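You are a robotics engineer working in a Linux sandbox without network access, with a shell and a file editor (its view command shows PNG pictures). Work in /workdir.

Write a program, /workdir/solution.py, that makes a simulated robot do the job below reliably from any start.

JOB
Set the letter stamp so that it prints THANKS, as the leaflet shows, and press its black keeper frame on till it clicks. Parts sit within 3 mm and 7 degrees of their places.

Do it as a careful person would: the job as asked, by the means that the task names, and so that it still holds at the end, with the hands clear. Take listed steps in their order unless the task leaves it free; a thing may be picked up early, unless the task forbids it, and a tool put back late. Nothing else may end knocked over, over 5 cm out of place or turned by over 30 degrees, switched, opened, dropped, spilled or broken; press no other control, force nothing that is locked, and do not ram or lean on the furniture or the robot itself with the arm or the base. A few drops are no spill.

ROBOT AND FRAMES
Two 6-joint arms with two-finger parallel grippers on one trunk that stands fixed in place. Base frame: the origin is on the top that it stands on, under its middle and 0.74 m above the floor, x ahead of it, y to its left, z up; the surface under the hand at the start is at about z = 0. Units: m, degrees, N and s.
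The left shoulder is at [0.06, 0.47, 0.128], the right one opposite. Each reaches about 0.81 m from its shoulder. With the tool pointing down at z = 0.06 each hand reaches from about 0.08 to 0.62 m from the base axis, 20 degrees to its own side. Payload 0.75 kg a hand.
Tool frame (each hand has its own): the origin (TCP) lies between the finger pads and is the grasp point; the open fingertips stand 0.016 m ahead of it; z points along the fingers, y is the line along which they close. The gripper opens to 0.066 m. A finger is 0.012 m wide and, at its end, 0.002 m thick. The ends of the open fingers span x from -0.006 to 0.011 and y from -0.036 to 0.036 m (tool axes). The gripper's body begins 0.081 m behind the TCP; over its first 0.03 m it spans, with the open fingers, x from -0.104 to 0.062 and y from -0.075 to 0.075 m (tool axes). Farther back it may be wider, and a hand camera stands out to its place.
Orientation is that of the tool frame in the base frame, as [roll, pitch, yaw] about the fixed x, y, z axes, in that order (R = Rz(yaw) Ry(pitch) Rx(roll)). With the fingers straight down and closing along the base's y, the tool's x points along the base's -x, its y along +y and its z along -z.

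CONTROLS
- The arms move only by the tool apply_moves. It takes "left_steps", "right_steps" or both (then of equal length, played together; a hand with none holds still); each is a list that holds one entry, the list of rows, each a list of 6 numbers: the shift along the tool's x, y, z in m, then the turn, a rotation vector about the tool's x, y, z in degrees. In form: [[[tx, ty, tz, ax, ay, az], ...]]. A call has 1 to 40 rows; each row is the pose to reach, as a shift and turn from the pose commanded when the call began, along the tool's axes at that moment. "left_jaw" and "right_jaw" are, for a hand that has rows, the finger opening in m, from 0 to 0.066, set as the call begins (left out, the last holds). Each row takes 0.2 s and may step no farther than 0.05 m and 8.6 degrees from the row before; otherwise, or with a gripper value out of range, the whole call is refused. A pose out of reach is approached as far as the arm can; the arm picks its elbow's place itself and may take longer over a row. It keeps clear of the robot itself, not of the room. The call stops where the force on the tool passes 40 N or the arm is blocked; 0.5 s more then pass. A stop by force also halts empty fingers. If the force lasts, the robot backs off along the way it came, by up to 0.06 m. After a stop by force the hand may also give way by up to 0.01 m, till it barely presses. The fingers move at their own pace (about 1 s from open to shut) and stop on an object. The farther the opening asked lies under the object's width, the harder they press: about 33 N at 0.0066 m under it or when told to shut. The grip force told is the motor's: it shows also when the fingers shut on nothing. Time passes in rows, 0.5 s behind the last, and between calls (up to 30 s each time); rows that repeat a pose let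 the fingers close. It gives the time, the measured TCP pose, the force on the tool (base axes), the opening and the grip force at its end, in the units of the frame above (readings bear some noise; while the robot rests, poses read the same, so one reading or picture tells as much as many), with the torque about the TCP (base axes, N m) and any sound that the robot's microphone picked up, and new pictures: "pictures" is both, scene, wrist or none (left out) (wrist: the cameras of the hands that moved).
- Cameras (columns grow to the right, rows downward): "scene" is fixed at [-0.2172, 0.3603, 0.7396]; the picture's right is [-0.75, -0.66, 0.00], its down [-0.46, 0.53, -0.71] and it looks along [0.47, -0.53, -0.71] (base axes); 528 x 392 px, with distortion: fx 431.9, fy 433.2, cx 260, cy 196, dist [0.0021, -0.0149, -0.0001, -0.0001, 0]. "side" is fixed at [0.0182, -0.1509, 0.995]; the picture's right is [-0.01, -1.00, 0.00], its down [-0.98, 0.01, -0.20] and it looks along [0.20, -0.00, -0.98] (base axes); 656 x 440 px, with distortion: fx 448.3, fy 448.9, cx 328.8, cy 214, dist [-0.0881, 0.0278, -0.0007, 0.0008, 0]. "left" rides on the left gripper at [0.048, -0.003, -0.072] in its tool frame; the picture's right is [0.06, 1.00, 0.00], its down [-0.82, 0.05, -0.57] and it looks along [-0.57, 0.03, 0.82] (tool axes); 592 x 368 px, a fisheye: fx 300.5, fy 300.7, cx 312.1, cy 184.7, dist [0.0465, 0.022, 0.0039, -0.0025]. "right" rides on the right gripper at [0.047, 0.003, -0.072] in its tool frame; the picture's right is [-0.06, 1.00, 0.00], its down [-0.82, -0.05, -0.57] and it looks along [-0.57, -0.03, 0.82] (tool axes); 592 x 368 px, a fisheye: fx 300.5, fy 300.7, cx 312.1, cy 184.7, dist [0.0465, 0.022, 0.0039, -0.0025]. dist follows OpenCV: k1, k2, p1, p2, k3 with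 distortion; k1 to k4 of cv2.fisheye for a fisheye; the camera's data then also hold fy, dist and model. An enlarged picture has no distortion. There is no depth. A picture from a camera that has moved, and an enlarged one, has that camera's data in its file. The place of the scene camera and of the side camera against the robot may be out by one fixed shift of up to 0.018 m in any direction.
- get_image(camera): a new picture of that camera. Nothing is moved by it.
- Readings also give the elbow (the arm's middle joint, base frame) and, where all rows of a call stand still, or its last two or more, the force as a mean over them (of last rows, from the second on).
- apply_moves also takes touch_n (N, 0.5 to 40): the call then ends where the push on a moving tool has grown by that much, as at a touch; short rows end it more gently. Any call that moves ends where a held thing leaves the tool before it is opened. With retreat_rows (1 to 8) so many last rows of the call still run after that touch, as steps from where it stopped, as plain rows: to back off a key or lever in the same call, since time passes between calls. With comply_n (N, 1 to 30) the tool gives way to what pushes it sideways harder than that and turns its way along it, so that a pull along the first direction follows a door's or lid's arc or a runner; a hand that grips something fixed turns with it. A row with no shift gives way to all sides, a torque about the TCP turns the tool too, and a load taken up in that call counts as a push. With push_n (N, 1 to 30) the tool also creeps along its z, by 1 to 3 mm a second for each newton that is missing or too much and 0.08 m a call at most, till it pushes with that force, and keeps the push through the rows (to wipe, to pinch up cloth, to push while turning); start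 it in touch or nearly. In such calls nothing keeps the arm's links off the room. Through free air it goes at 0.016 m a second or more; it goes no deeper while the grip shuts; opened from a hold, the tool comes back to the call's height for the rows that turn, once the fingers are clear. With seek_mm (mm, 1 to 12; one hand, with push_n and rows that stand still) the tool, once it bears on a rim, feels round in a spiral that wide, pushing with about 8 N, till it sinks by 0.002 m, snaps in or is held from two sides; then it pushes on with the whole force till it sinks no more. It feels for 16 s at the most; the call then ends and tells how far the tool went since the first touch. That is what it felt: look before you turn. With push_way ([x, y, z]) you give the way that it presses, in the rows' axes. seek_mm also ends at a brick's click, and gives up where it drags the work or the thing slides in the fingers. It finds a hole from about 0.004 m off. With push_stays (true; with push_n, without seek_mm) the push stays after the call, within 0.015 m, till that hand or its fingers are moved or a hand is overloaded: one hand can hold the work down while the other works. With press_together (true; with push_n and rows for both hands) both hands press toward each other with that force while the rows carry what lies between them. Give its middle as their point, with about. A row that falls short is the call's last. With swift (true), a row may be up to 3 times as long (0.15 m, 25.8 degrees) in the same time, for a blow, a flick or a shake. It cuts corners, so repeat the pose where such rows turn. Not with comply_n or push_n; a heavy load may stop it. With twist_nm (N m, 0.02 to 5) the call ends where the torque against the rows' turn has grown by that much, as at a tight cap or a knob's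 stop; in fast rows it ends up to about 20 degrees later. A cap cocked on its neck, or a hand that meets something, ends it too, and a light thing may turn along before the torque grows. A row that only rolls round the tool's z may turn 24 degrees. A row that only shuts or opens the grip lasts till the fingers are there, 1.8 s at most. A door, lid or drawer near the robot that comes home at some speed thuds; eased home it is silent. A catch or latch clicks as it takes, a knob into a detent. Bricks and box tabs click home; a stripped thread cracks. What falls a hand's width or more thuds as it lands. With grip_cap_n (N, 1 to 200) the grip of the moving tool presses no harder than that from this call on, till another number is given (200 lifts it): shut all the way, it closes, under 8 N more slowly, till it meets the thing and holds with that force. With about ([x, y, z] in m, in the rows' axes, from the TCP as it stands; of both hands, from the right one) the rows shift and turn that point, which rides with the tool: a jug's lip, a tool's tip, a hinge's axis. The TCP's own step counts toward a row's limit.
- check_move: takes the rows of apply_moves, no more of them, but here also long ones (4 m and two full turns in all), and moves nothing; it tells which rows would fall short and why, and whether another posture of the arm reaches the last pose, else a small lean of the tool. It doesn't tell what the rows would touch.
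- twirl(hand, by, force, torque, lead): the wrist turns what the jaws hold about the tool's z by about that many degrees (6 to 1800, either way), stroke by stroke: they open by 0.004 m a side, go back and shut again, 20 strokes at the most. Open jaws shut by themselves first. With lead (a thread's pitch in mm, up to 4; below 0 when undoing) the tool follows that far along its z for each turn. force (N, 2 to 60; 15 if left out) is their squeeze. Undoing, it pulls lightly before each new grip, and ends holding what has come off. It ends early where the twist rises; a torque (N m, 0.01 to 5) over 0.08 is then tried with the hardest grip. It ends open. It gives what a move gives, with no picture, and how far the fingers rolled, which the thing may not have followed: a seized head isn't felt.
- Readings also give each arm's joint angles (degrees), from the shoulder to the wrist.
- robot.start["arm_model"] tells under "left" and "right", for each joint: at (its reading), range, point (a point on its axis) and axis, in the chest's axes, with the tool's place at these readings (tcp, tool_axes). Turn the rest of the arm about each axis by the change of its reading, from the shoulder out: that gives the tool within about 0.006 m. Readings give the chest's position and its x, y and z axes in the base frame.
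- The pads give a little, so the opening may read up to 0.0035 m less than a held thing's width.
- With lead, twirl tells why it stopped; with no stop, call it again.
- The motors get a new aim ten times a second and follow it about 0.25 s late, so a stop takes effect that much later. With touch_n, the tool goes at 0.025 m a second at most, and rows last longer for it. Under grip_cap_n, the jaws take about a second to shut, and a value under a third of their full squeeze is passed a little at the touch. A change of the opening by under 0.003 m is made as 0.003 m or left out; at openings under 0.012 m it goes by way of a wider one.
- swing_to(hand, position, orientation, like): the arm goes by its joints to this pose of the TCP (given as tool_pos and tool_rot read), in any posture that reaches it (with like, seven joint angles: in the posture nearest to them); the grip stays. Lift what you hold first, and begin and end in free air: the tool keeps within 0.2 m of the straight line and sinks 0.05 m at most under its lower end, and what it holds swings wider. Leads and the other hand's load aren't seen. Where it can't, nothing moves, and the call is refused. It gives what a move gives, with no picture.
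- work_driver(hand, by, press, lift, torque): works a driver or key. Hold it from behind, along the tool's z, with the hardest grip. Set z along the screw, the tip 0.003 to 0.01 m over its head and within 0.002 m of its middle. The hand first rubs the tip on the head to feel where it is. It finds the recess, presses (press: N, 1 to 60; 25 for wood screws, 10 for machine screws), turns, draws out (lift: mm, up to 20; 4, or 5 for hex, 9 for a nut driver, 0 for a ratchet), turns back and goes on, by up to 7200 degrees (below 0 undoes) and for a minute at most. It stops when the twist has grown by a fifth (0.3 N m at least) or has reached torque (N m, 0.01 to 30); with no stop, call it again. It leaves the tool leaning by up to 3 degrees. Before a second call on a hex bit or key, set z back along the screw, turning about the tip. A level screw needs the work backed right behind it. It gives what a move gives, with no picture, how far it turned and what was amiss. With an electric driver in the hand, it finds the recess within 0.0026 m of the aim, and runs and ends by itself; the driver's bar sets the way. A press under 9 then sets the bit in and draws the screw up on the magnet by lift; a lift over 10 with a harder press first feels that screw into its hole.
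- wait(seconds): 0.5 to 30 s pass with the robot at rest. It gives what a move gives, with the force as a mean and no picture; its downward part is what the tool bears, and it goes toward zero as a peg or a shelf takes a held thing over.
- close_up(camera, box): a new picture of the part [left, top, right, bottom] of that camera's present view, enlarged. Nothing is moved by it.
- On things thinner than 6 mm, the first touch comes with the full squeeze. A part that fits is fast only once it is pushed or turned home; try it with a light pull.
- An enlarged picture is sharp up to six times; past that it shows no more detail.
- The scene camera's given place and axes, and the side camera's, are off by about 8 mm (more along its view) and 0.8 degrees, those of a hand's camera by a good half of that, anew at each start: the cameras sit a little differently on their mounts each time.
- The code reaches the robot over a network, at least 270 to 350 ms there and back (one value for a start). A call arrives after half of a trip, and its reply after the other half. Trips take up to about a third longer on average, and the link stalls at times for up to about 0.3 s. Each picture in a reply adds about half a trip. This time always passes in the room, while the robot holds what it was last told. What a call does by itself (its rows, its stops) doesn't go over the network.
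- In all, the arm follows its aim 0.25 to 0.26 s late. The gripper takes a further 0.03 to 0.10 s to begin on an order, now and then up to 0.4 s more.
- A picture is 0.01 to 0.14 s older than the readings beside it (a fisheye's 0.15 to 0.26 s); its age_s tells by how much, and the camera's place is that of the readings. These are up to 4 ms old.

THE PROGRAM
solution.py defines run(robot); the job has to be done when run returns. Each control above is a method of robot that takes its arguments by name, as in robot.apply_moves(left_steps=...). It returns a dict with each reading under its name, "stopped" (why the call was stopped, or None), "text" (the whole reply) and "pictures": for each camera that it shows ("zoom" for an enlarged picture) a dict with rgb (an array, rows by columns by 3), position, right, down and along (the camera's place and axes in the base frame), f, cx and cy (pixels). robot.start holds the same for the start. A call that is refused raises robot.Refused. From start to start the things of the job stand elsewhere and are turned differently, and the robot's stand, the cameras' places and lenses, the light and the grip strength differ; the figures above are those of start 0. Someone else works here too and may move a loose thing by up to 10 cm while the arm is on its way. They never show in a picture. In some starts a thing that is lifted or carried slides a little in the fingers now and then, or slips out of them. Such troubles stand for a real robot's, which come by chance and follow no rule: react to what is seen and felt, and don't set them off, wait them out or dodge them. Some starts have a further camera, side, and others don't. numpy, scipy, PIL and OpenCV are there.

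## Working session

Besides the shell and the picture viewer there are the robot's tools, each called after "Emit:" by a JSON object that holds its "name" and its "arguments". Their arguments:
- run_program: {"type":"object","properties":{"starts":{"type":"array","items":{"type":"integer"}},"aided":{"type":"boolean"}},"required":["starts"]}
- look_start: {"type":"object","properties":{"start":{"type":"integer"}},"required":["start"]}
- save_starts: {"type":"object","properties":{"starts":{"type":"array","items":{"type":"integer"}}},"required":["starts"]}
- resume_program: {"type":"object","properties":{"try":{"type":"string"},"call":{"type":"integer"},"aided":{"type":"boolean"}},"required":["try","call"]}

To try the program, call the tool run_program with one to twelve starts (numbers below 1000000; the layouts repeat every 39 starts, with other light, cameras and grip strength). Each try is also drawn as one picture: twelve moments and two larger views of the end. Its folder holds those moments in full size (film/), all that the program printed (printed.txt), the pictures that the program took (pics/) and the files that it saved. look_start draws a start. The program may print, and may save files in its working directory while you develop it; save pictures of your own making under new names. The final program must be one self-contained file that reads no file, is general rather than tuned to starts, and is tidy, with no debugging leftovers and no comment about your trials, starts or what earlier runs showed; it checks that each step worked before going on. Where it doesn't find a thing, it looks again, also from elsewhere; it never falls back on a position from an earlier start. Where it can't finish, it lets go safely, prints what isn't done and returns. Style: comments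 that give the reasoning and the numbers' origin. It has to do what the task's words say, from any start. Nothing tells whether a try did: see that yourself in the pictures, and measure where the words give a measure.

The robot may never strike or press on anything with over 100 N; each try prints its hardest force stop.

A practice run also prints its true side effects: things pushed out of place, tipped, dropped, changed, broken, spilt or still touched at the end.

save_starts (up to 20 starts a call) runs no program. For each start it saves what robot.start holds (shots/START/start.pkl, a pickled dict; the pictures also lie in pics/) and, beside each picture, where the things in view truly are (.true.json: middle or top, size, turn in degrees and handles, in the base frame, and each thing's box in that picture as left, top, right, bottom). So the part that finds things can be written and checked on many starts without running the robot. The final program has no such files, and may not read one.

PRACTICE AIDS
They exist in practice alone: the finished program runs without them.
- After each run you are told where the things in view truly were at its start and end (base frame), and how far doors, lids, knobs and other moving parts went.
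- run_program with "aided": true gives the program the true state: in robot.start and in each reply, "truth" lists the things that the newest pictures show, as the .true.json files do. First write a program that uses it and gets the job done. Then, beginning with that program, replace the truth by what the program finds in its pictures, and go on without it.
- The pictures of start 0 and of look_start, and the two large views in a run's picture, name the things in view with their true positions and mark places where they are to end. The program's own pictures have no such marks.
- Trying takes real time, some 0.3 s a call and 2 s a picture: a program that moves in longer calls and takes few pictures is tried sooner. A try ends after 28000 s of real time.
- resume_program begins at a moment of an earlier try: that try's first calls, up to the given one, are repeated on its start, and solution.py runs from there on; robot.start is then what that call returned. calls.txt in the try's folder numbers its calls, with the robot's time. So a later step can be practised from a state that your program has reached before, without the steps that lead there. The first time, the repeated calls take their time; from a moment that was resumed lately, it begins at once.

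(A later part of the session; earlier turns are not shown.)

View /workdir/runs/052_start55608/film.png

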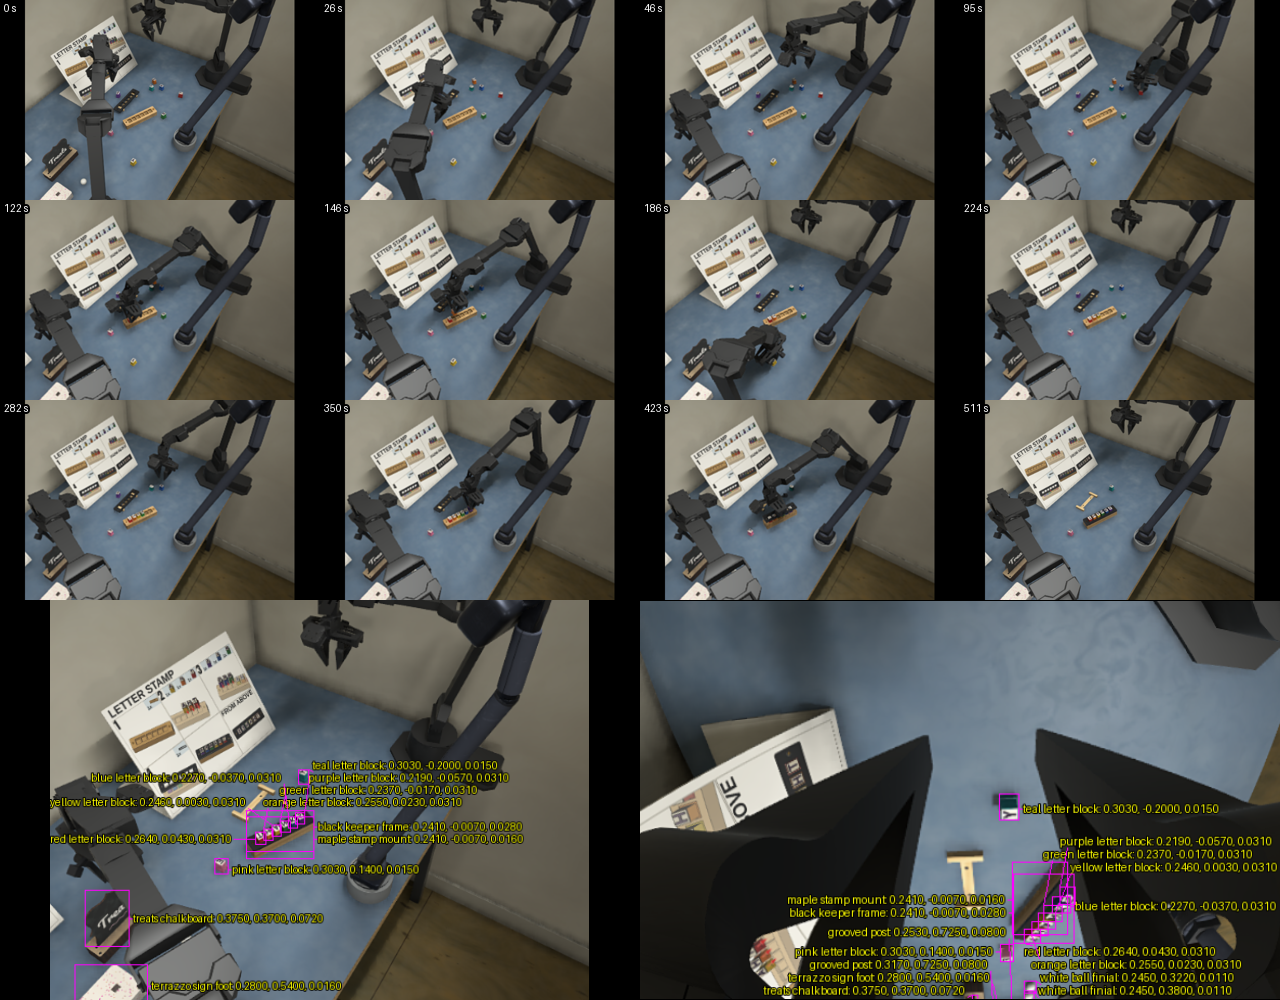

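Emit:
{"name": "run_program", "arguments": {"starts": [22388,26720,31053,35387,39723,44055,48387,52720,57052,61384]}}

```text
start 22388: the program ran to its end; ended at 557 s after 218 calls; force stops 0; side effects: none; picture: runs/053_start22388/film.png
truly, at the start (base frame, m): maple stamp mount middle [0.102, -0.283, 0.016], turned 136.0 degrees; red letter block middle [0.234, -0.015, 0.015], turned -26.0 degrees; orange letter block middle [0.301, -0.244, 0.015], turned 178.0 degrees; yellow letter block middle [0.357, 0.128, 0.015], turned 6.0 degrees; green letter block middle [0.278, -0.116, 0.015], turned -88.0 degrees; blue letter block middle [0.213, -0.087, 0.015], turned 114.0 degrees; purple letter block middle [0.122, -0.153, 0.015], turned 96.0 degrees; black keeper frame middle [0.36, -0.06, 0.015], turned -90.0 degrees; treats chalkboard middle [0.375, 0.37, 0.072], turned -90.0 degrees; terrazzo sign foot middle [0.28, 0.54, 0.016], turned -90.0 degrees; white ball finial middle [0.245, 0.38, 0.011], turned -90.0 degrees; leaflet middle [0.594, 0.63, 0.133], turned -90.0 degrees; white ball finial middle [0.245, 0.322, 0.011], turned -90.0 degrees; grooved post middle [0.317, 0.725, 0.08], turned 0.0 degrees; grooved post middle [0.253, 0.725, 0.08], turned 0.0 degrees; pink letter block middle [0.303, 0.14, 0.015], turned -90.0 degrees
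truly, at the end (base frame, m): maple stamp mount middle [0.103, -0.284, 0.016], turned 136.0 degrees; red letter block middle [0.064, -0.246, 0.031], turned 136.0 degrees; orange letter block middle [0.079, -0.261, 0.031], turned -44.0 degrees; yellow letter block middle [0.095, -0.276, 0.031], turned 136.0 degrees; green letter block middle [0.111, -0.291, 0.031], turned -44.0 degrees; blue letter block middle [0.127, -0.307, 0.031], turned 136.0 degrees; purple letter block middle [0.142, -0.322, 0.031], turned -44.0 degrees; black keeper frame middle [0.103, -0.284, 0.028], turned 136.0 degrees; treats chalkboard middle [0.375, 0.37, 0.072], turned -90.0 degrees; white ball finial middle [0.245, 0.38, 0.011], turned -90.0 degrees; white ball finial middle [0.245, 0.322, 0.011], turned -90.0 degrees; terrazzo sign foot middle [0.28, 0.54, 0.016], turned -90.0 degrees; teal letter block middle [0.303, -0.2, 0.015], turned -90.0 degrees; pink letter block middle [0.303, 0.14, 0.015], turned -90.0 degrees; grooved post middle [0.317, 0.725, 0.08], turned 0.0 degrees; grooved post middle [0.253, 0.725, 0.08], turned 0.0 degrees
The stamp is set and its keeper has clicked.

start 26720: the program ran to its end; ended at 566 s after 215 calls; force stops 0; side effects: none; picture: runs/053_start26720/film.png
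truly, at the start (base frame, m): maple stamp mount middle [0.154, 0.076, 0.016], turned 48.0 degrees; red letter block middle [0.045, 0.109, 0.015], turned -108.0 degrees; orange letter block middle [0.154, -0.119, 0.015], turned -165.0 degrees; yellow letter block middle [0.257, 0.085, 0.015], turned -107.0 degrees; green letter block middle [0.224, -0.297, 0.015], turned 142.0 degrees; blue letter block middle [0.122, -0.229, 0.015], turned -150.0 degrees; purple letter block middle [0.236, -0.096, 0.015], turned 171.0 degrees; black keeper frame middle [0.31, -0.06, 0.015], turned -90.0 degrees; pink letter block middle [0.253, 0.14, 0.015], turned -90.0 degrees; leaflet middle [0.509, -0.049, 0.133], turned -77.0 degrees; teal letter block middle [0.253, -0.2, 0.015], turned -90.0 degrees; white ball finial middle [0.195, 0.322, 0.011], turned -90.0 degrees; treats chalkboard middle [0.325, 0.37, 0.072], turned -90.0 degrees; white ball finial middle [0.195, 0.38, 0.011], turned -90.0 degrees
truly, at the end (base frame, m): maple stamp mount middle [0.152, 0.075, 0.016], turned 47.0 degrees; red letter block middle [0.189, 0.115, 0.031], turned 47.0 degrees; orange letter block middle [0.174, 0.099, 0.031], turned 47.0 degrees; yellow letter block middle [0.159, 0.083, 0.031], turned 47.0 degrees; green letter block middle [0.144, 0.066, 0.031], turned 47.0 degrees; blue letter block middle [0.129, 0.05, 0.031], turned 48.0 degrees; purple letter block middle [0.114, 0.034, 0.031], turned -132.0 degrees; black keeper frame middle [0.152, 0.075, 0.028], turned -133.0 degrees; treats chalkboard middle [0.325, 0.37, 0.072], turned -90.0 degrees; white ball finial middle [0.195, 0.38, 0.011], turned -90.0 degrees; white ball finial middle [0.195, 0.322, 0.011], turned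 -90.0 degrees; terrazzo sign foot middle [0.23, 0.54, 0.016], turned -90.0 degrees; teal letter block middle [0.253, -0.2, 0.015], turned -90.0 degrees; pink letter block middle [0.253, 0.14, 0.015], turned -90.0 degrees; leaflet middle [0.544, 0.63, 0.133], turned -90.0 degrees; grooved post middle [0.267, 0.725, 0.08], turned 0.0 degrees
S: the fingers closed to 0 mm on S
S: S has been moved
The stamp is set and its keeper has clicked.

start 31053: the program ran to its end; ended at 458 s after 199 calls; force stops 0; side effects: none; picture: runs/053_start31053/film.png
truly, at the start (base frame, m): maple stamp mount middle [0.126, -0.11, 0.016], turned -169.0 degrees; red letter block middle [0.353, -0.37, 0.015], turned 25.0 degrees; orange letter block middle [0.45, -0.157, 0.015], turned -97.0 degrees; yellow letter block middle [0.177, 0.026, 0.015], turned 47.0 degrees; green letter block middle [0.261, -0.131, 0.015], turned -120.0 degrees; blue letter block middle [0.263, -0.245, 0.015], turned -150.0 degrees; purple letter block middle [0.219, -0.216, 0.015], turned 23.0 degrees; black keeper frame middle [0.36, -0.16, 0.015], turned -90.0 degrees; grooved post middle [0.317, 0.625, 0.08], turned 0.0 degrees; leaflet middle [0.594, 0.53, 0.133], turned -90.0 degrees; terrazzo sign foot middle [0.28, 0.44, 0.016], turned -90.0 degrees; treats chalkboard middle [0.375, 0.27, 0.072], turned -90.0 degrees; grooved post middle [0.253, 0.625, 0.08], turned 0.0 degrees; teal letter block middle [0.303, -0.3, 0.015], turned -90.0 degrees; white ball finial middle [0.245, 0.28, 0.011], turned -90.0 degrees; white ball finial middle [0.245, 0.222, 0.011], turned -90.0 degrees
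truly, at the end (base frame, m): maple stamp mount middle [0.125, -0.109, 0.016], turned -170.0 degrees; red letter block middle [0.179, -0.1, 0.031], turned 10.0 degrees; orange letter block middle [0.157, -0.104, 0.031], turned 10.0 degrees; yellow letter block middle [0.136, -0.108, 0.031], turned 10.0 degrees; green letter block middle [0.114, -0.111, 0.031], turned 10.0 degrees; blue letter block middle [0.092, -0.115, 0.031], turned 10.0 degrees; purple letter block middle [0.071, -0.119, 0.031], turned 11.0 degrees; black keeper frame middle [0.125, -0.109, 0.028], turned -170.0 degrees; treats chalkboard middle [0.375, 0.27, 0.072], turned -90.0 degrees; terrazzo sign foot middle [0.28, 0.44, 0.016], turned -90.0 degrees; teal letter block middle [0.303, -0.3, 0.015], turned -90.0 degrees; white ball finial middle [0.245, 0.28, 0.011], turned -90.0 degrees; white ball finial middle [0.245, 0.222, 0.011], turned -90.0 degrees; grooved post middle [0.317, 0.625, 0.08], turned 0.0 degrees; grooved post middle [0.253, 0.625, 0.08], turned 0.0 degrees; leaflet middle [0.594, 0.53, 0.133], turned -90.0 degrees
The stamp is set and its keeper has clicked.

start 35387: the program ran to its end; ended at 547 s after 227 calls; force stops 0; side effects: none; picture: runs/053_start35387/film.png
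truly, at the start (base frame, m): maple stamp mount middle [0.155, -0.236, 0.016], turned -136.0 degrees; red letter block middle [0.415, -0.08, 0.015], turned -90.0 degrees; orange letter block middle [0.418, -0.261, 0.015], turned 39.0 degrees; yellow letter block middle [0.089, 0.069, 0.015], turned -170.0 degrees; green letter block middle [0.162, -0.058, 0.015], turned 75.0 degrees; blue letter block middle [0.308, -0.035, 0.015], turned -124.0 degrees; purple letter block middle [0.249, -0.05, 0.015], turned -152.0 degrees; black keeper frame middle [0.362, -0.059, 0.015], turned -89.0 degrees; treats chalkboard middle [0.375, 0.37, 0.072], turned -90.0 degrees; terrazzo sign foot middle [0.28, 0.54, 0.016], turned -90.0 degrees; white ball finial middle [0.245, 0.38, 0.011], turned -90.0 degrees; leaflet middle [0.594, 0.63, 0.133], turned -90.0 degrees; teal letter block middle [0.303, -0.2, 0.015], turned -90.0 degrees; grooved post middle [0.317, 0.725, 0.08], turned 0.0 degrees; white ball finial middle [0.245, 0.322, 0.011], turned -90.0 degrees; grooved post middle [0.253, 0.725, 0.08], turned 0.0 degrees
truly, at the end (base frame, m): maple stamp mount middle [0.155, -0.237, 0.016], turned -136.0 degrees; red letter block middle [0.195, -0.199, 0.031], turned 44.0 degrees; orange letter block middle [0.179, -0.215, 0.031], turned 44.0 degrees; yellow letter block middle [0.163, -0.23, 0.031], turned 44.0 degrees; green letter block middle [0.147, -0.245, 0.031], turned -136.0 degrees; blue letter block middle [0.131, -0.26, 0.031], turned 44.0 degrees; purple letter block middle [0.115, -0.275, 0.031], turned 44.0 degrees; black keeper frame middle [0.155, -0.237, 0.028], turned -136.0 degrees; treats chalkboard middle [0.375, 0.37, 0.072], turned -90.0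 degrees; white ball finial middle [0.245, 0.38, 0.011], turned -90.0 degrees; white ball finial middle [0.245, 0.322, 0.011], turned -90.0 degrees; terrazzo sign foot middle [0.28, 0.54, 0.016], turned -90.0 degrees; teal letter block middle [0.303, -0.2, 0.015], turned -90.0 degrees; pink letter block middle [0.303, 0.14, 0.015], turned -90.0 degrees; grooved post middle [0.317, 0.725, 0.08], turned 0.0 degrees; leaflet middle [0.554, -0.122, 0.133], turned -90.0 degrees
The stamp is set and its keeper has clicked.

start 39723: the program ran to its end; ended at 496 s after 205 calls; force stops 0; side effects: none; picture: runs/053_start39723/film.png
truly, at the start (base frame, m): maple stamp mount middle [0.17, 0.043, 0.016], turned 8.0 degrees; red letter block middle [0.152, 0.16, 0.015], turned 55.0 degrees; orange letter block middle [0.173, -0.274, 0.015], turned -4.0 degrees; yellow letter block middle [0.211, 0.152, 0.015], turned -10.0 degrees; green letter block middle [0.125, -0.306, 0.015], turned 21.0 degrees; blue letter block middle [0.101, -0.049, 0.015], turned 49.0 degrees; purple letter block middle [0.36, -0.161, 0.015], turned -102.0 degrees; black keeper frame middle [0.31, -0.06, 0.015], turned -90.0 degrees; treats chalkboard middle [0.325, 0.37, 0.072], turned -90.0 degrees; leaflet middle [0.544, 0.63, 0.133], turned -90.0 degrees; terrazzo sign foot middle [0.23, 0.54, 0.016], turned -90.0 degrees; teal letter block middle [0.253, -0.2, 0.015], turned -90.0 degrees; white ball finial middle [0.195, 0.38, 0.011], turned -90.0 degrees; grooved post middle [0.267, 0.725, 0.08], turned 0.0 degrees; white ball finial middle [0.195, 0.322, 0.011], turned -90.0 degrees; grooved post middle [0.203, 0.725, 0.08], turned 0.0 degrees
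truly, at the end (base frame, m): maple stamp mount middle [0.17, 0.041, 0.016], turned 9.0 degrees; red letter block middle [0.224, 0.049, 0.031], turned 9.0 degrees; orange letter block middle [0.202, 0.046, 0.031], turned -171.0 degrees; yellow letter block middle [0.181, 0.042, 0.031], turned 9.0 degrees; green letter block middle [0.159, 0.039, 0.031], turned 9.0 degrees; blue letter block middle [0.137, 0.036, 0.031], turned 9.0 degrees; purple letter block middle [0.116, 0.032, 0.031], turned -172.0 degrees; black keeper frame middle [0.17, 0.041, 0.028], turned -171.0 degrees; treats chalkboard middle [0.325, 0.37, 0.072], turned -90.0 degrees; white ball finial middle [0.195, 0.38, 0.011], turned -90.0 degrees; white ball finial middle [0.195, 0.322, 0.011], turned -90.0 degrees; terrazzo sign foot middle [0.23, 0.54, 0.016], turned -90.0 degrees; teal letter block middle [0.253, -0.2, 0.015], turned -90.0 degrees; pink letter block middle [0.253, 0.14, 0.015], turned -90.0 degrees; grooved post middle [0.267, 0.725, 0.08], turned 0.0 degrees; leaflet middle [0.557, -0.122, 0.133], turned -89.0 degrees
The stamp is set and its keeper has clicked.

start 44055: the program ran to its end; ended at 602 s after 242 calls; force stops 0; side effects: none; picture: runs/053_start44055/film.png
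truly, at the start (base frame, m): maple stamp mount middle [0.197, -0.072, 0.016], turned 4.0 degrees; red letter block middle [0.068, 0.039, 0.015], turned -86.0 degrees; orange letter block middle [0.438, 0.05, 0.015], turned -167.0 degrees; yellow letter block middle [0.235, 0.235, 0.015], turned 1.0 degrees; green letter block middle [0.296, -0.149, 0.015], turned -119.0 degrees; blue letter block middle [0.371, -0.262, 0.015], turned -49.0 degrees; purple letter block middle [0.243, -0.184, 0.015], turned -153.0 degrees; black keeper frame middle [0.36, -0.06, 0.015], turned -90.0 degrees; pink letter block middle [0.303, 0.14, 0.015], turned -90.0 degrees; leaflet middle [0.583, 0.025, 0.133], turned -94.0 degrees; teal letter block middle [0.303, -0.2, 0.015], turned -90.0 degrees; treats chalkboard middle [0.375, 0.37, 0.072], turned -90.0 degrees; white ball finial middle [0.245, 0.322, 0.011], turned -90.0 degrees; white ball finial middle [0.245, 0.38, 0.011], turned -90.0 degrees
truly, at the end (base frame, m): maple stamp mount middle [0.197, -0.072, 0.016], turned 4.0 degrees; red letter block middle [0.142, -0.076, 0.031], turned -176.0 degrees; orange letter block middle [0.164, -0.074, 0.031], turned -176.0 degrees; yellow letter block middle [0.186, -0.073, 0.031], turned -176.0 degrees; green letter block middle [0.208, -0.071, 0.031], turned -176.0 degrees; blue letter block middle [0.23, -0.07, 0.031], turned -176.0 degrees; purple letter block middle [0.252, -0.069, 0.031], turned 4.0 degrees; black keeper frame middle [0.197, -0.072, 0.028], turned 4.0 degrees; treats chalkboard middle [0.375, 0.37, 0.072], turned -90.0 degrees; white ball finial middle [0.245, 0.38, 0.011], turned -90.0 degrees; white ball finial middle [0.245, 0.322, 0.011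], turned -90.0 degrees; terrazzo sign foot middle [0.28, 0.54, 0.016], turned -90.0 degrees; teal letter block middle [0.303, -0.2, 0.015], turned -90.0 degrees; pink letter block middle [0.303, 0.14, 0.015], turned -90.0 degrees; grooved post middle [0.317, 0.725, 0.08], turned 0.0 degrees; grooved post middle [0.253, 0.725, 0.08], turned 0.0 degrees
A: A has slid in the fingers
The stamp is set and its keeper has clicked.

start 48387: the program ran to its end; ended at 522 s after 221 calls; force stops 0; side effects: none; picture: runs/053_start48387/film.png
truly, at the start (base frame, m): maple stamp mount middle [0.119, -0.192, 0.016], turned -127.0 degrees; red letter block middle [0.472, -0.15, 0.015], turned 37.0 degrees; orange letter block middle [0.421, -0.056, 0.015], turned -136.0 degrees; yellow letter block middle [0.107, 0.059, 0.015], turned -169.0 degrees; green letter block middle [0.251, -0.114, 0.015], turned 144.0 degrees; blue letter block middle [0.347, -0.286, 0.015], turned 4.0 degrees; purple letter block middle [0.294, -0.221, 0.015], turned -139.0 degrees; black keeper frame middle [0.36, -0.16, 0.015], turned -90.0 degrees; pink letter block middle [0.303, 0.04, 0.015], turned -90.0 degrees; white ball finial middle [0.245, 0.222, 0.011], turned -90.0 degrees; teal letter block middle [0.303, -0.3, 0.015], turned -90.0 degrees; treats chalkboard middle [0.375, 0.27, 0.072], turned -90.0 degrees; white ball finial middle [0.245, 0.28, 0.011], turned -90.0 degrees; leaflet middle [0.613, -0.203, 0.133], turned -91.0 degrees
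truly, at the end (base frame, m): maple stamp mount middle [0.117, -0.192, 0.016], turned -127.0 degrees; red letter block middle [0.084, -0.236, 0.031], turned -127.0 degrees; orange letter block middle [0.097, -0.218, 0.031], turned -126.0 degrees; yellow letter block middle [0.111, -0.201, 0.031], turned -127.0 degrees; green letter block middle [0.124, -0.183, 0.031], turned 53.0 degrees; blue letter block middle [0.137, -0.165, 0.031], turned -127.0 degrees; purple letter block middle [0.15, -0.148, 0.031], turned 53.0 degrees; black keeper frame middle [0.117, -0.192, 0.028], turned -127.0 degrees; treats chalkboard middle [0.375, 0.27, 0.072], turned -90.0 degrees; terrazzo sign foot middle [0.28, 0.44, 0.016], turned -90.0 degrees; teal letter block middle [0.303, -0.3, 0.015], turned -90.0 degrees; white ball finial middle [0.245, 0.28, 0.011], turned -90.0 degrees; white ball finial middle [0.245, 0.222, 0.011], turned -90.0 degrees; grooved post middle [0.317, 0.625, 0.08], turned 0.0 degrees; grooved post middle [0.253, 0.625, 0.08], turned 0.0 degrees; leaflet middle [0.594, 0.53, 0.133], turned -90.0 degrees
keeper: keeper did not go in
The stamp is set and its keeper has clicked.

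start 52720: the program ran to its end; ended at 509 s after 213 calls; force stops 0; side effects: none; picture: runs/053_start52720/film.png
truly, at the start (base frame, m): maple stamp mount middle [0.165, -0.06, 0.016], turned 7.0 degrees; red letter block middle [0.275, 0.217, 0.015], turned -166.0 degrees; orange letter block middle [0.193, -0.215, 0.015], turned -28.0 degrees; yellow letter block middle [0.182, 0.076, 0.015], turned -146.0 degrees; green letter block middle [0.365, -0.106, 0.015], turned -43.0 degrees; blue letter block middle [0.378, -0.242, 0.015], turned 42.0 degrees; purple letter block middle [0.377, 0.01, 0.015], turned -126.0 degrees; black keeper frame middle [0.31, -0.06, 0.015], turned -90.0 degrees; pink letter block middle [0.253, 0.14, 0.015], turned -90.0 degrees; leaflet middle [0.543, -0.15, 0.133], turned -88.0 degrees; teal letter block middle [0.253, -0.2, 0.015], turned -90.0 degrees; treats chalkboard middle [0.325, 0.37, 0.072], turned -90.0 degrees; white ball finial middle [0.195, 0.322, 0.011], turned -90.0 degrees; white ball finial middle [0.195, 0.38, 0.011], turned -90.0 degrees
truly, at the end (base frame, m): maple stamp mount middle [0.166, -0.061, 0.016], turned 7.0 degrees; red letter block middle [0.111, -0.067, 0.031], turned -173.0 degrees; orange letter block middle [0.133, -0.065, 0.031], turned -173.0 degrees; yellow letter block middle [0.155, -0.062, 0.031], turned -173.0 degrees; green letter block middle [0.176, -0.06, 0.031], turned 7.0 degrees; blue letter block middle [0.199, -0.057, 0.031], turned -173.0 degrees; purple letter block middle [0.22, -0.055, 0.031], turned 7.0 degrees; black keeper frame middle [0.166, -0.061, 0.028], turned 7.0 degrees; treats chalkboard middle [0.325, 0.37, 0.072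], turned -90.0 degrees; white ball finial middle [0.195, 0.38, 0.011], turned -90.0 degrees; white ball finial middle [0.195, 0.322, 0.011], turned -90.0 degrees; terrazzo sign foot middle [0.23, 0.54, 0.016], turned -90.0 degrees; teal letter block middle [0.253, -0.2, 0.015], turned -90.0 degrees; pink letter block middle [0.253, 0.14, 0.015], turned -90.0 degrees; leaflet middle [0.543, -0.15, 0.133], turned -88.0 degrees; leaflet middle [0.544, 0.63, 0.133], turned -90.0 degrees
A: A did not go in
The stamp is set and its keeper has clicked.

start 57052: the program ran to its end; ended at 511 s after 207 calls; force stops 0; side effects: none; picture: runs/053_start57052/film.png
truly, at the start (base frame, m): maple stamp mount middle [0.103, -0.108, 0.016], turned -99.0 degrees; red letter block middle [0.226, -0.129, 0.015], turned 131.0 degrees; orange letter block middle [0.233, -0.063, 0.015], turned 158.0 degrees; yellow letter block middle [0.287, 0.025, 0.015], turned 137.0 degrees; green letter block middle [0.269, -0.359, 0.015], turned 88.0 degrees; blue letter block middle [0.107, -0.322, 0.015], turned -159.0 degrees; purple letter block middle [0.308, 0.084, 0.015], turned -156.0 degrees; black keeper frame middle [0.31, -0.11, 0.015], turned -90.0 degrees; treats chalkboard middle [0.325, 0.32, 0.072], turned -90.0 degrees; leaflet middle [0.544, 0.58, 0.133], turned -90.0 degrees; terrazzo sign foot middle [0.23, 0.49, 0.016], turned -90.0 degrees; grooved post middle [0.267, 0.675, 0.08], turned 0.0 degrees; grooved post middle [0.203, 0.675, 0.08], turned 0.0 degrees; white ball finial middle [0.195, 0.33, 0.011], turned -90.0 degrees; white ball finial middle [0.195, 0.272, 0.011], turned -90.0 degrees; teal letter block middle [0.253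, -0.25, 0.015], turned -90.0 degrees
truly, at the end (base frame, m): maple stamp mount middle [0.103, -0.108, 0.016], turned -99.0 degrees; red letter block middle [0.094, -0.162, 0.031], turned -99.0 degrees; orange letter block middle [0.098, -0.14, 0.031], turned -99.0 degrees; yellow letter block middle [0.101, -0.119, 0.031], turned -99.0 degrees; green letter block middle [0.104, -0.097, 0.031], turned 81.0 degrees; blue letter block middle [0.108, -0.075, 0.031], turned -99.0 degrees; purple letter block middle [0.111, -0.054, 0.031], turned 81.0 degrees; black keeper frame middle [0.103, -0.108, 0.028], turned 81.0 degrees; treats chalkboard middle [0.325, 0.32, 0.072], turned -90.0 degrees; terrazzo sign foot middle [0.23, 0.49, 0.016], turned -90.0 degrees; white ball finial middle [0.195, 0.33, 0.011], turned -90.0 degrees; teal letter block middle [0.253, -0.25, 0.015], turned -90.0 degrees; white ball finial middle [0.195, 0.272, 0.011], turned -90.0 degrees; grooved post middle [0.267, 0.675, 0.08], turned 0.0 degrees; grooved post middle [0.203, 0.675, 0.08], turned 0.0 degrees; leaflet middle [0.544, 0.58, 0.133], turned -90.0 degrees
The stamp is set and its keeper has clicked.

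start 61384: the program ran to its end; ended at 483 s after 204 calls; force stops 0; side effects: none; picture: runs/053_start61384/film.png
truly, at the start (base frame, m): maple stamp mount middle [0.192, 0.032, 0.016], turned -162.0 degrees; red letter block middle [0.333, 0.261, 0.015], turned 68.0 degrees; orange letter block middle [0.351, -0.182, 0.015], turned 107.0 degrees; yellow letter block middle [0.278, -0.094, 0.015], turned 130.0 degrees; green letter block middle [0.391, -0.244, 0.015], turned -115.0 degrees; blue letter block middle [0.249, -0.31, 0.015], turned -77.0 degrees; purple letter block middle [0.238, -0.221, 0.015], turned 78.0 degrees; black keeper frame middle [0.36, -0.06, 0.015], turned -90.0 degrees; pink letter block middle [0.303, 0.14, 0.015], turned -90.0 degrees; teal letter block middle [0.303, -0.2, 0.015], turned -90.0 degrees; leaflet middle [0.604, -0.144, 0.133], turned -89.0 degrees; white ball finial middle [0.245, 0.322, 0.011], turned -90.0 degrees; treats chalkboard middle [0.375, 0.37, 0.072], turned -90.0 degrees; white ball finial middle [0.245, 0.38, 0.011], turned -90.0 degrees
truly, at the end (base frame, m): maple stamp mount middle [0.192, 0.033, 0.016], turned -162.0 degrees; red letter block middle [0.244, 0.05, 0.031], turned 18.0 degrees; orange letter block middle [0.223, 0.043, 0.031], turned -162.0 degrees; yellow letter block middle [0.202, 0.036, 0.031], turned 18.0 degrees; green letter block middle [0.181, 0.029, 0.031], turned -161.0 degrees; blue letter block middle [0.16, 0.023, 0.031], turned 19.0 degrees; purple letter block middle [0.14, 0.015, 0.031], turned 19.0 degrees; black keeper frame middle [0.192, 0.033, 0.028], turned -162.0 degrees; treats chalkboard middle [0.375, 0.37, 0.072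], turned -90.0 degrees; white ball finial middle [0.245, 0.38, 0.011], turned -90.0 degrees; white ball finial middle [0.245, 0.322, 0.011], turned -90.0 degrees; terrazzo sign foot middle [0.28, 0.54, 0.016], turned -90.0 degrees; teal letter block middle [0.303, -0.2, 0.015], turned -90.0 degrees; pink letter block middle [0.303, 0.14, 0.015], turned -90.0 degrees; grooved post middle [0.317, 0.725, 0.08], turned 0.0 degrees; grooved post middle [0.253, 0.725, 0.08], turned 0.0 degrees
The stamp is set and its keeper has clicked.
```

```bash
cd /workdir && cat dev/runpics.py; for r in 052_start25276 052_start51276; do ls runs/$r/pics | grep png | sed -n 12,24p | tr '\n' ' '; echo; sed -n 26,48p runs/$r/calls.txt | tr '\n' ';'; echo; done; cmp solution.py dev/final_052.py && echo same
```

```text
"""runpics.py run first last [n] [zoom]: the saved pictures of a run, by number"""
import glob,cv2,numpy as np,sys
a=sys.argv;n=int(a[4]) if a[4:] else 3;W=1380//n;H=W*368//592
Z=[f for f in sorted(glob.glob('/workdir/runs/%s/pics/*.png'%a[1])) if int(a[2])<=int(f.split('/')[-1][:3])<=int(a[3]) and ('zoom' not in f or a[5:])]
ims=[cv2.putText(cv2.resize((255*(cv2.imread(f)/255)**.7).astype(np.uint8),(W,H)),f.split('/')[-1][:-4],(4,20),0,.6,(0,255,255),2) for f in Z[:n*(n+1)]]
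ims+=[0*ims[0]]*(-len(ims)%n)
cv2.imwrite('/workdir/dev/m1.png',np.vstack([np.hstack(ims[i:i+n]) for i in range(0,len(ims),n)]))
028_right.png 031_right.png 033_right.png 036_right.png 040_left.png 044_left.png 047_left.png 055_left.png 056_zoom.png 061_left.png 062_zoom.png 068_left.png 069_zoom.png 
26 51.6 s apply_moves;27 54.0 s apply_moves;28 55.1 s apply_moves;29 82.2 s apply_moves;30 86.8 s apply_moves;31 87.8 s apply_moves;32 93.5 s apply_moves;33 94.6 s apply_moves;34 100.3 s apply_moves;35 101.4 s apply_moves;36 104.9 s apply_moves;37 108.2 s apply_moves;38 109.5 s apply_moves;39 111.2 s apply_moves;40 115.5 s apply_moves;41 116.5 s apply_moves;42 117.1 s close_up;43 120.9 s apply_moves;44 124.1 s apply_moves;45 127.4 s apply_moves;46 128.5 s apply_moves;47 129.1 s close_up;48 131.7 s apply_moves;
028_right.png 031_right.png 033_right.png 036_right.png 039_right.png 042_right.png 044_right.png 048_right.png 056_right.png 057_zoom.png 061_right.png 062_zoom.png 064_right.png 
26 50.0 s apply_moves;27 52.4 s apply_moves;28 53.4 s apply_moves;29 79.0 s apply_moves;30 80.0 s apply_moves;31 86.7 s apply_moves;32 87.8 s apply_moves;33 90.8 s apply_moves;34 91.8 s apply_moves;35 97.6 s apply_moves;36 98.7 s apply_moves;37 102.2 s apply_moves;38 105.5 s apply_moves;39 106.7 s apply_moves;40 108.3 s apply_moves;41 113.6 s apply_moves;42 114.6 s apply_moves;43 115.1 s close_up;44 118.9 s apply_moves;45 122.1 s apply_moves;46 123.2 s apply_moves;47 123.6 s close_up;48 127.6 s apply_moves;
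same
```

```bash
cd /workdir && python3 dev/runpics.py 052_start25276 30 58 3 && cp dev/m1.png dev/m2.png && python3 dev/runpics.py 052_start51276 30 58 3
```

```text
(no output)
```

View /workdir/dev/m2.png

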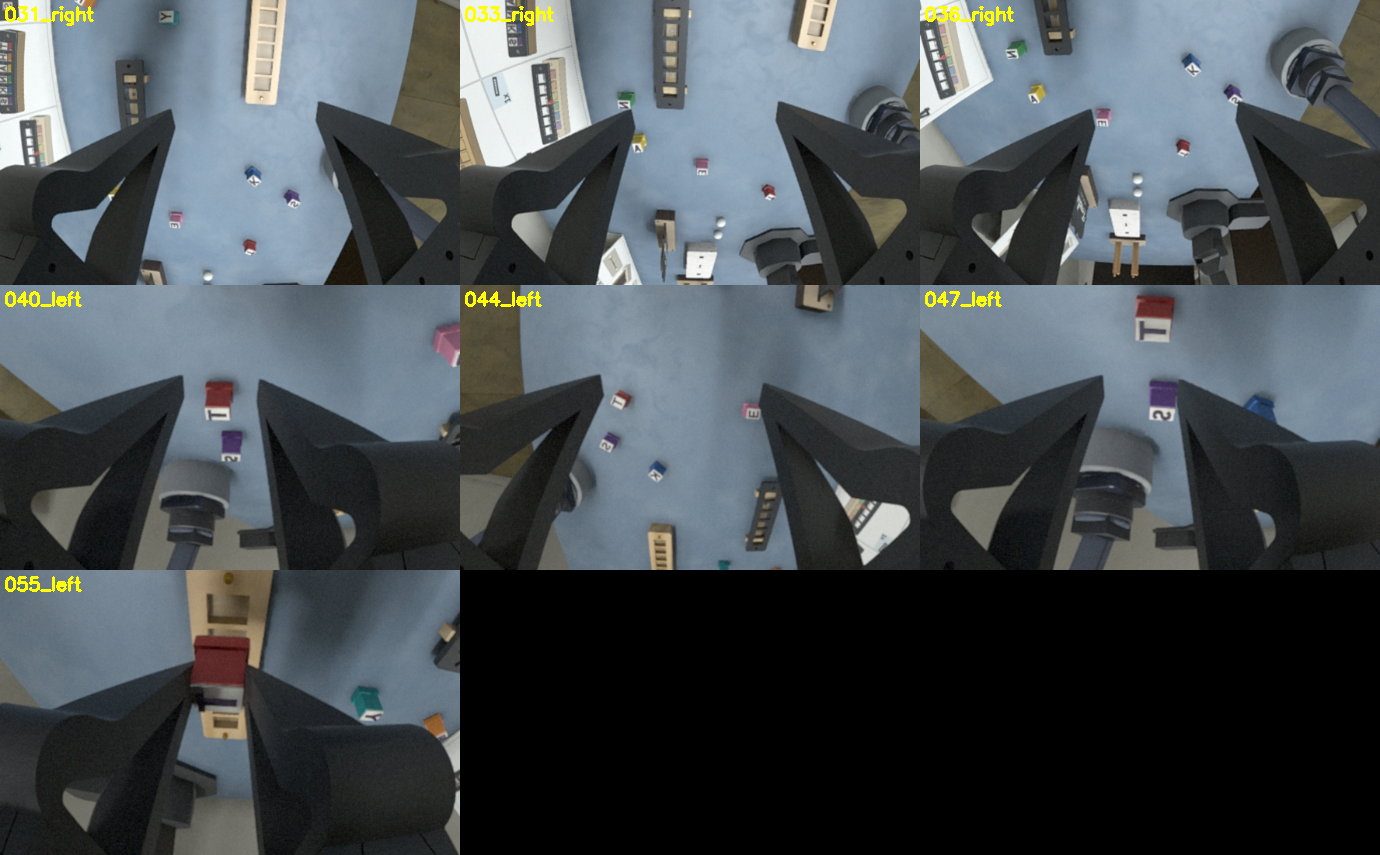

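View /workdir/dev/m1.png

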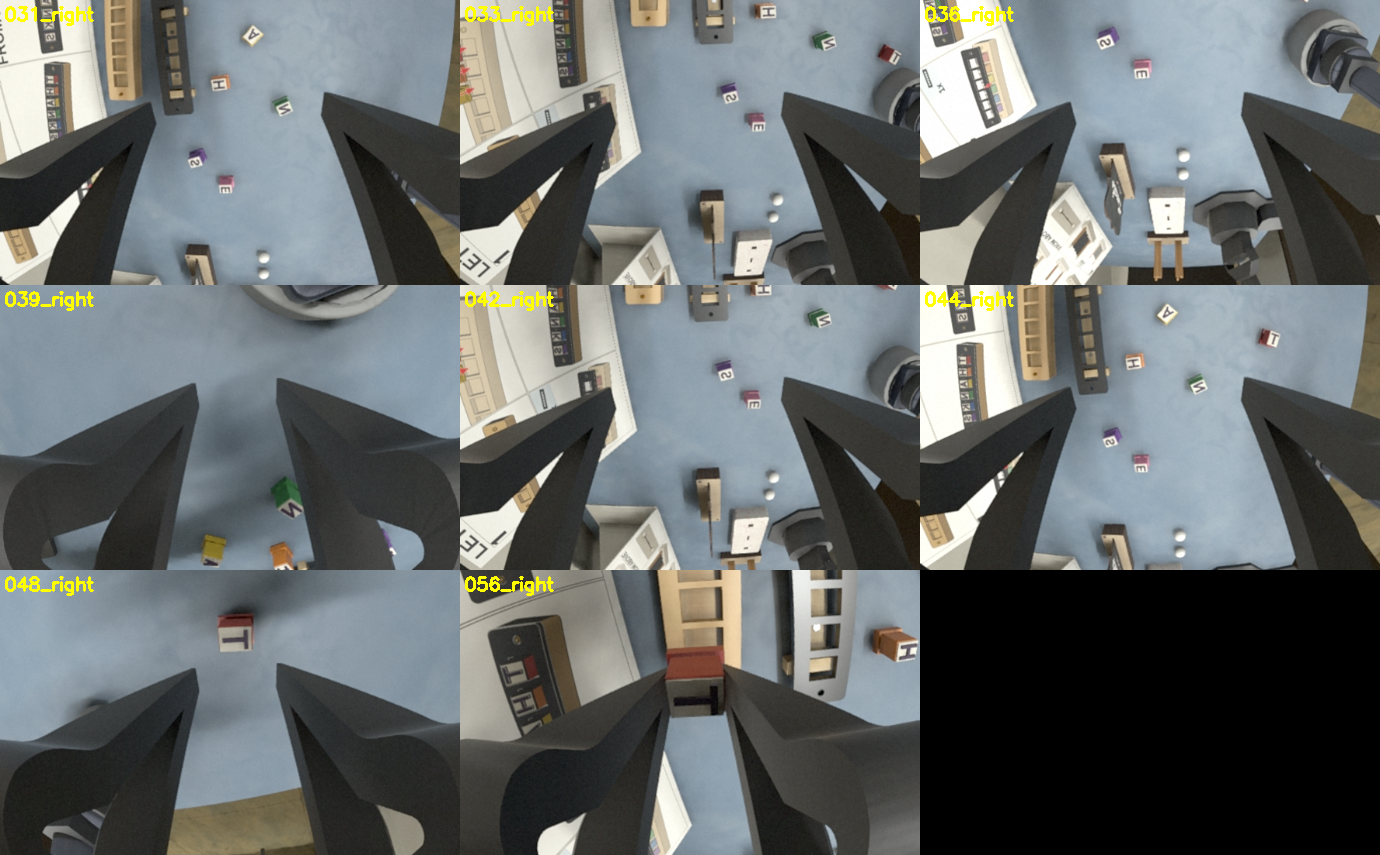

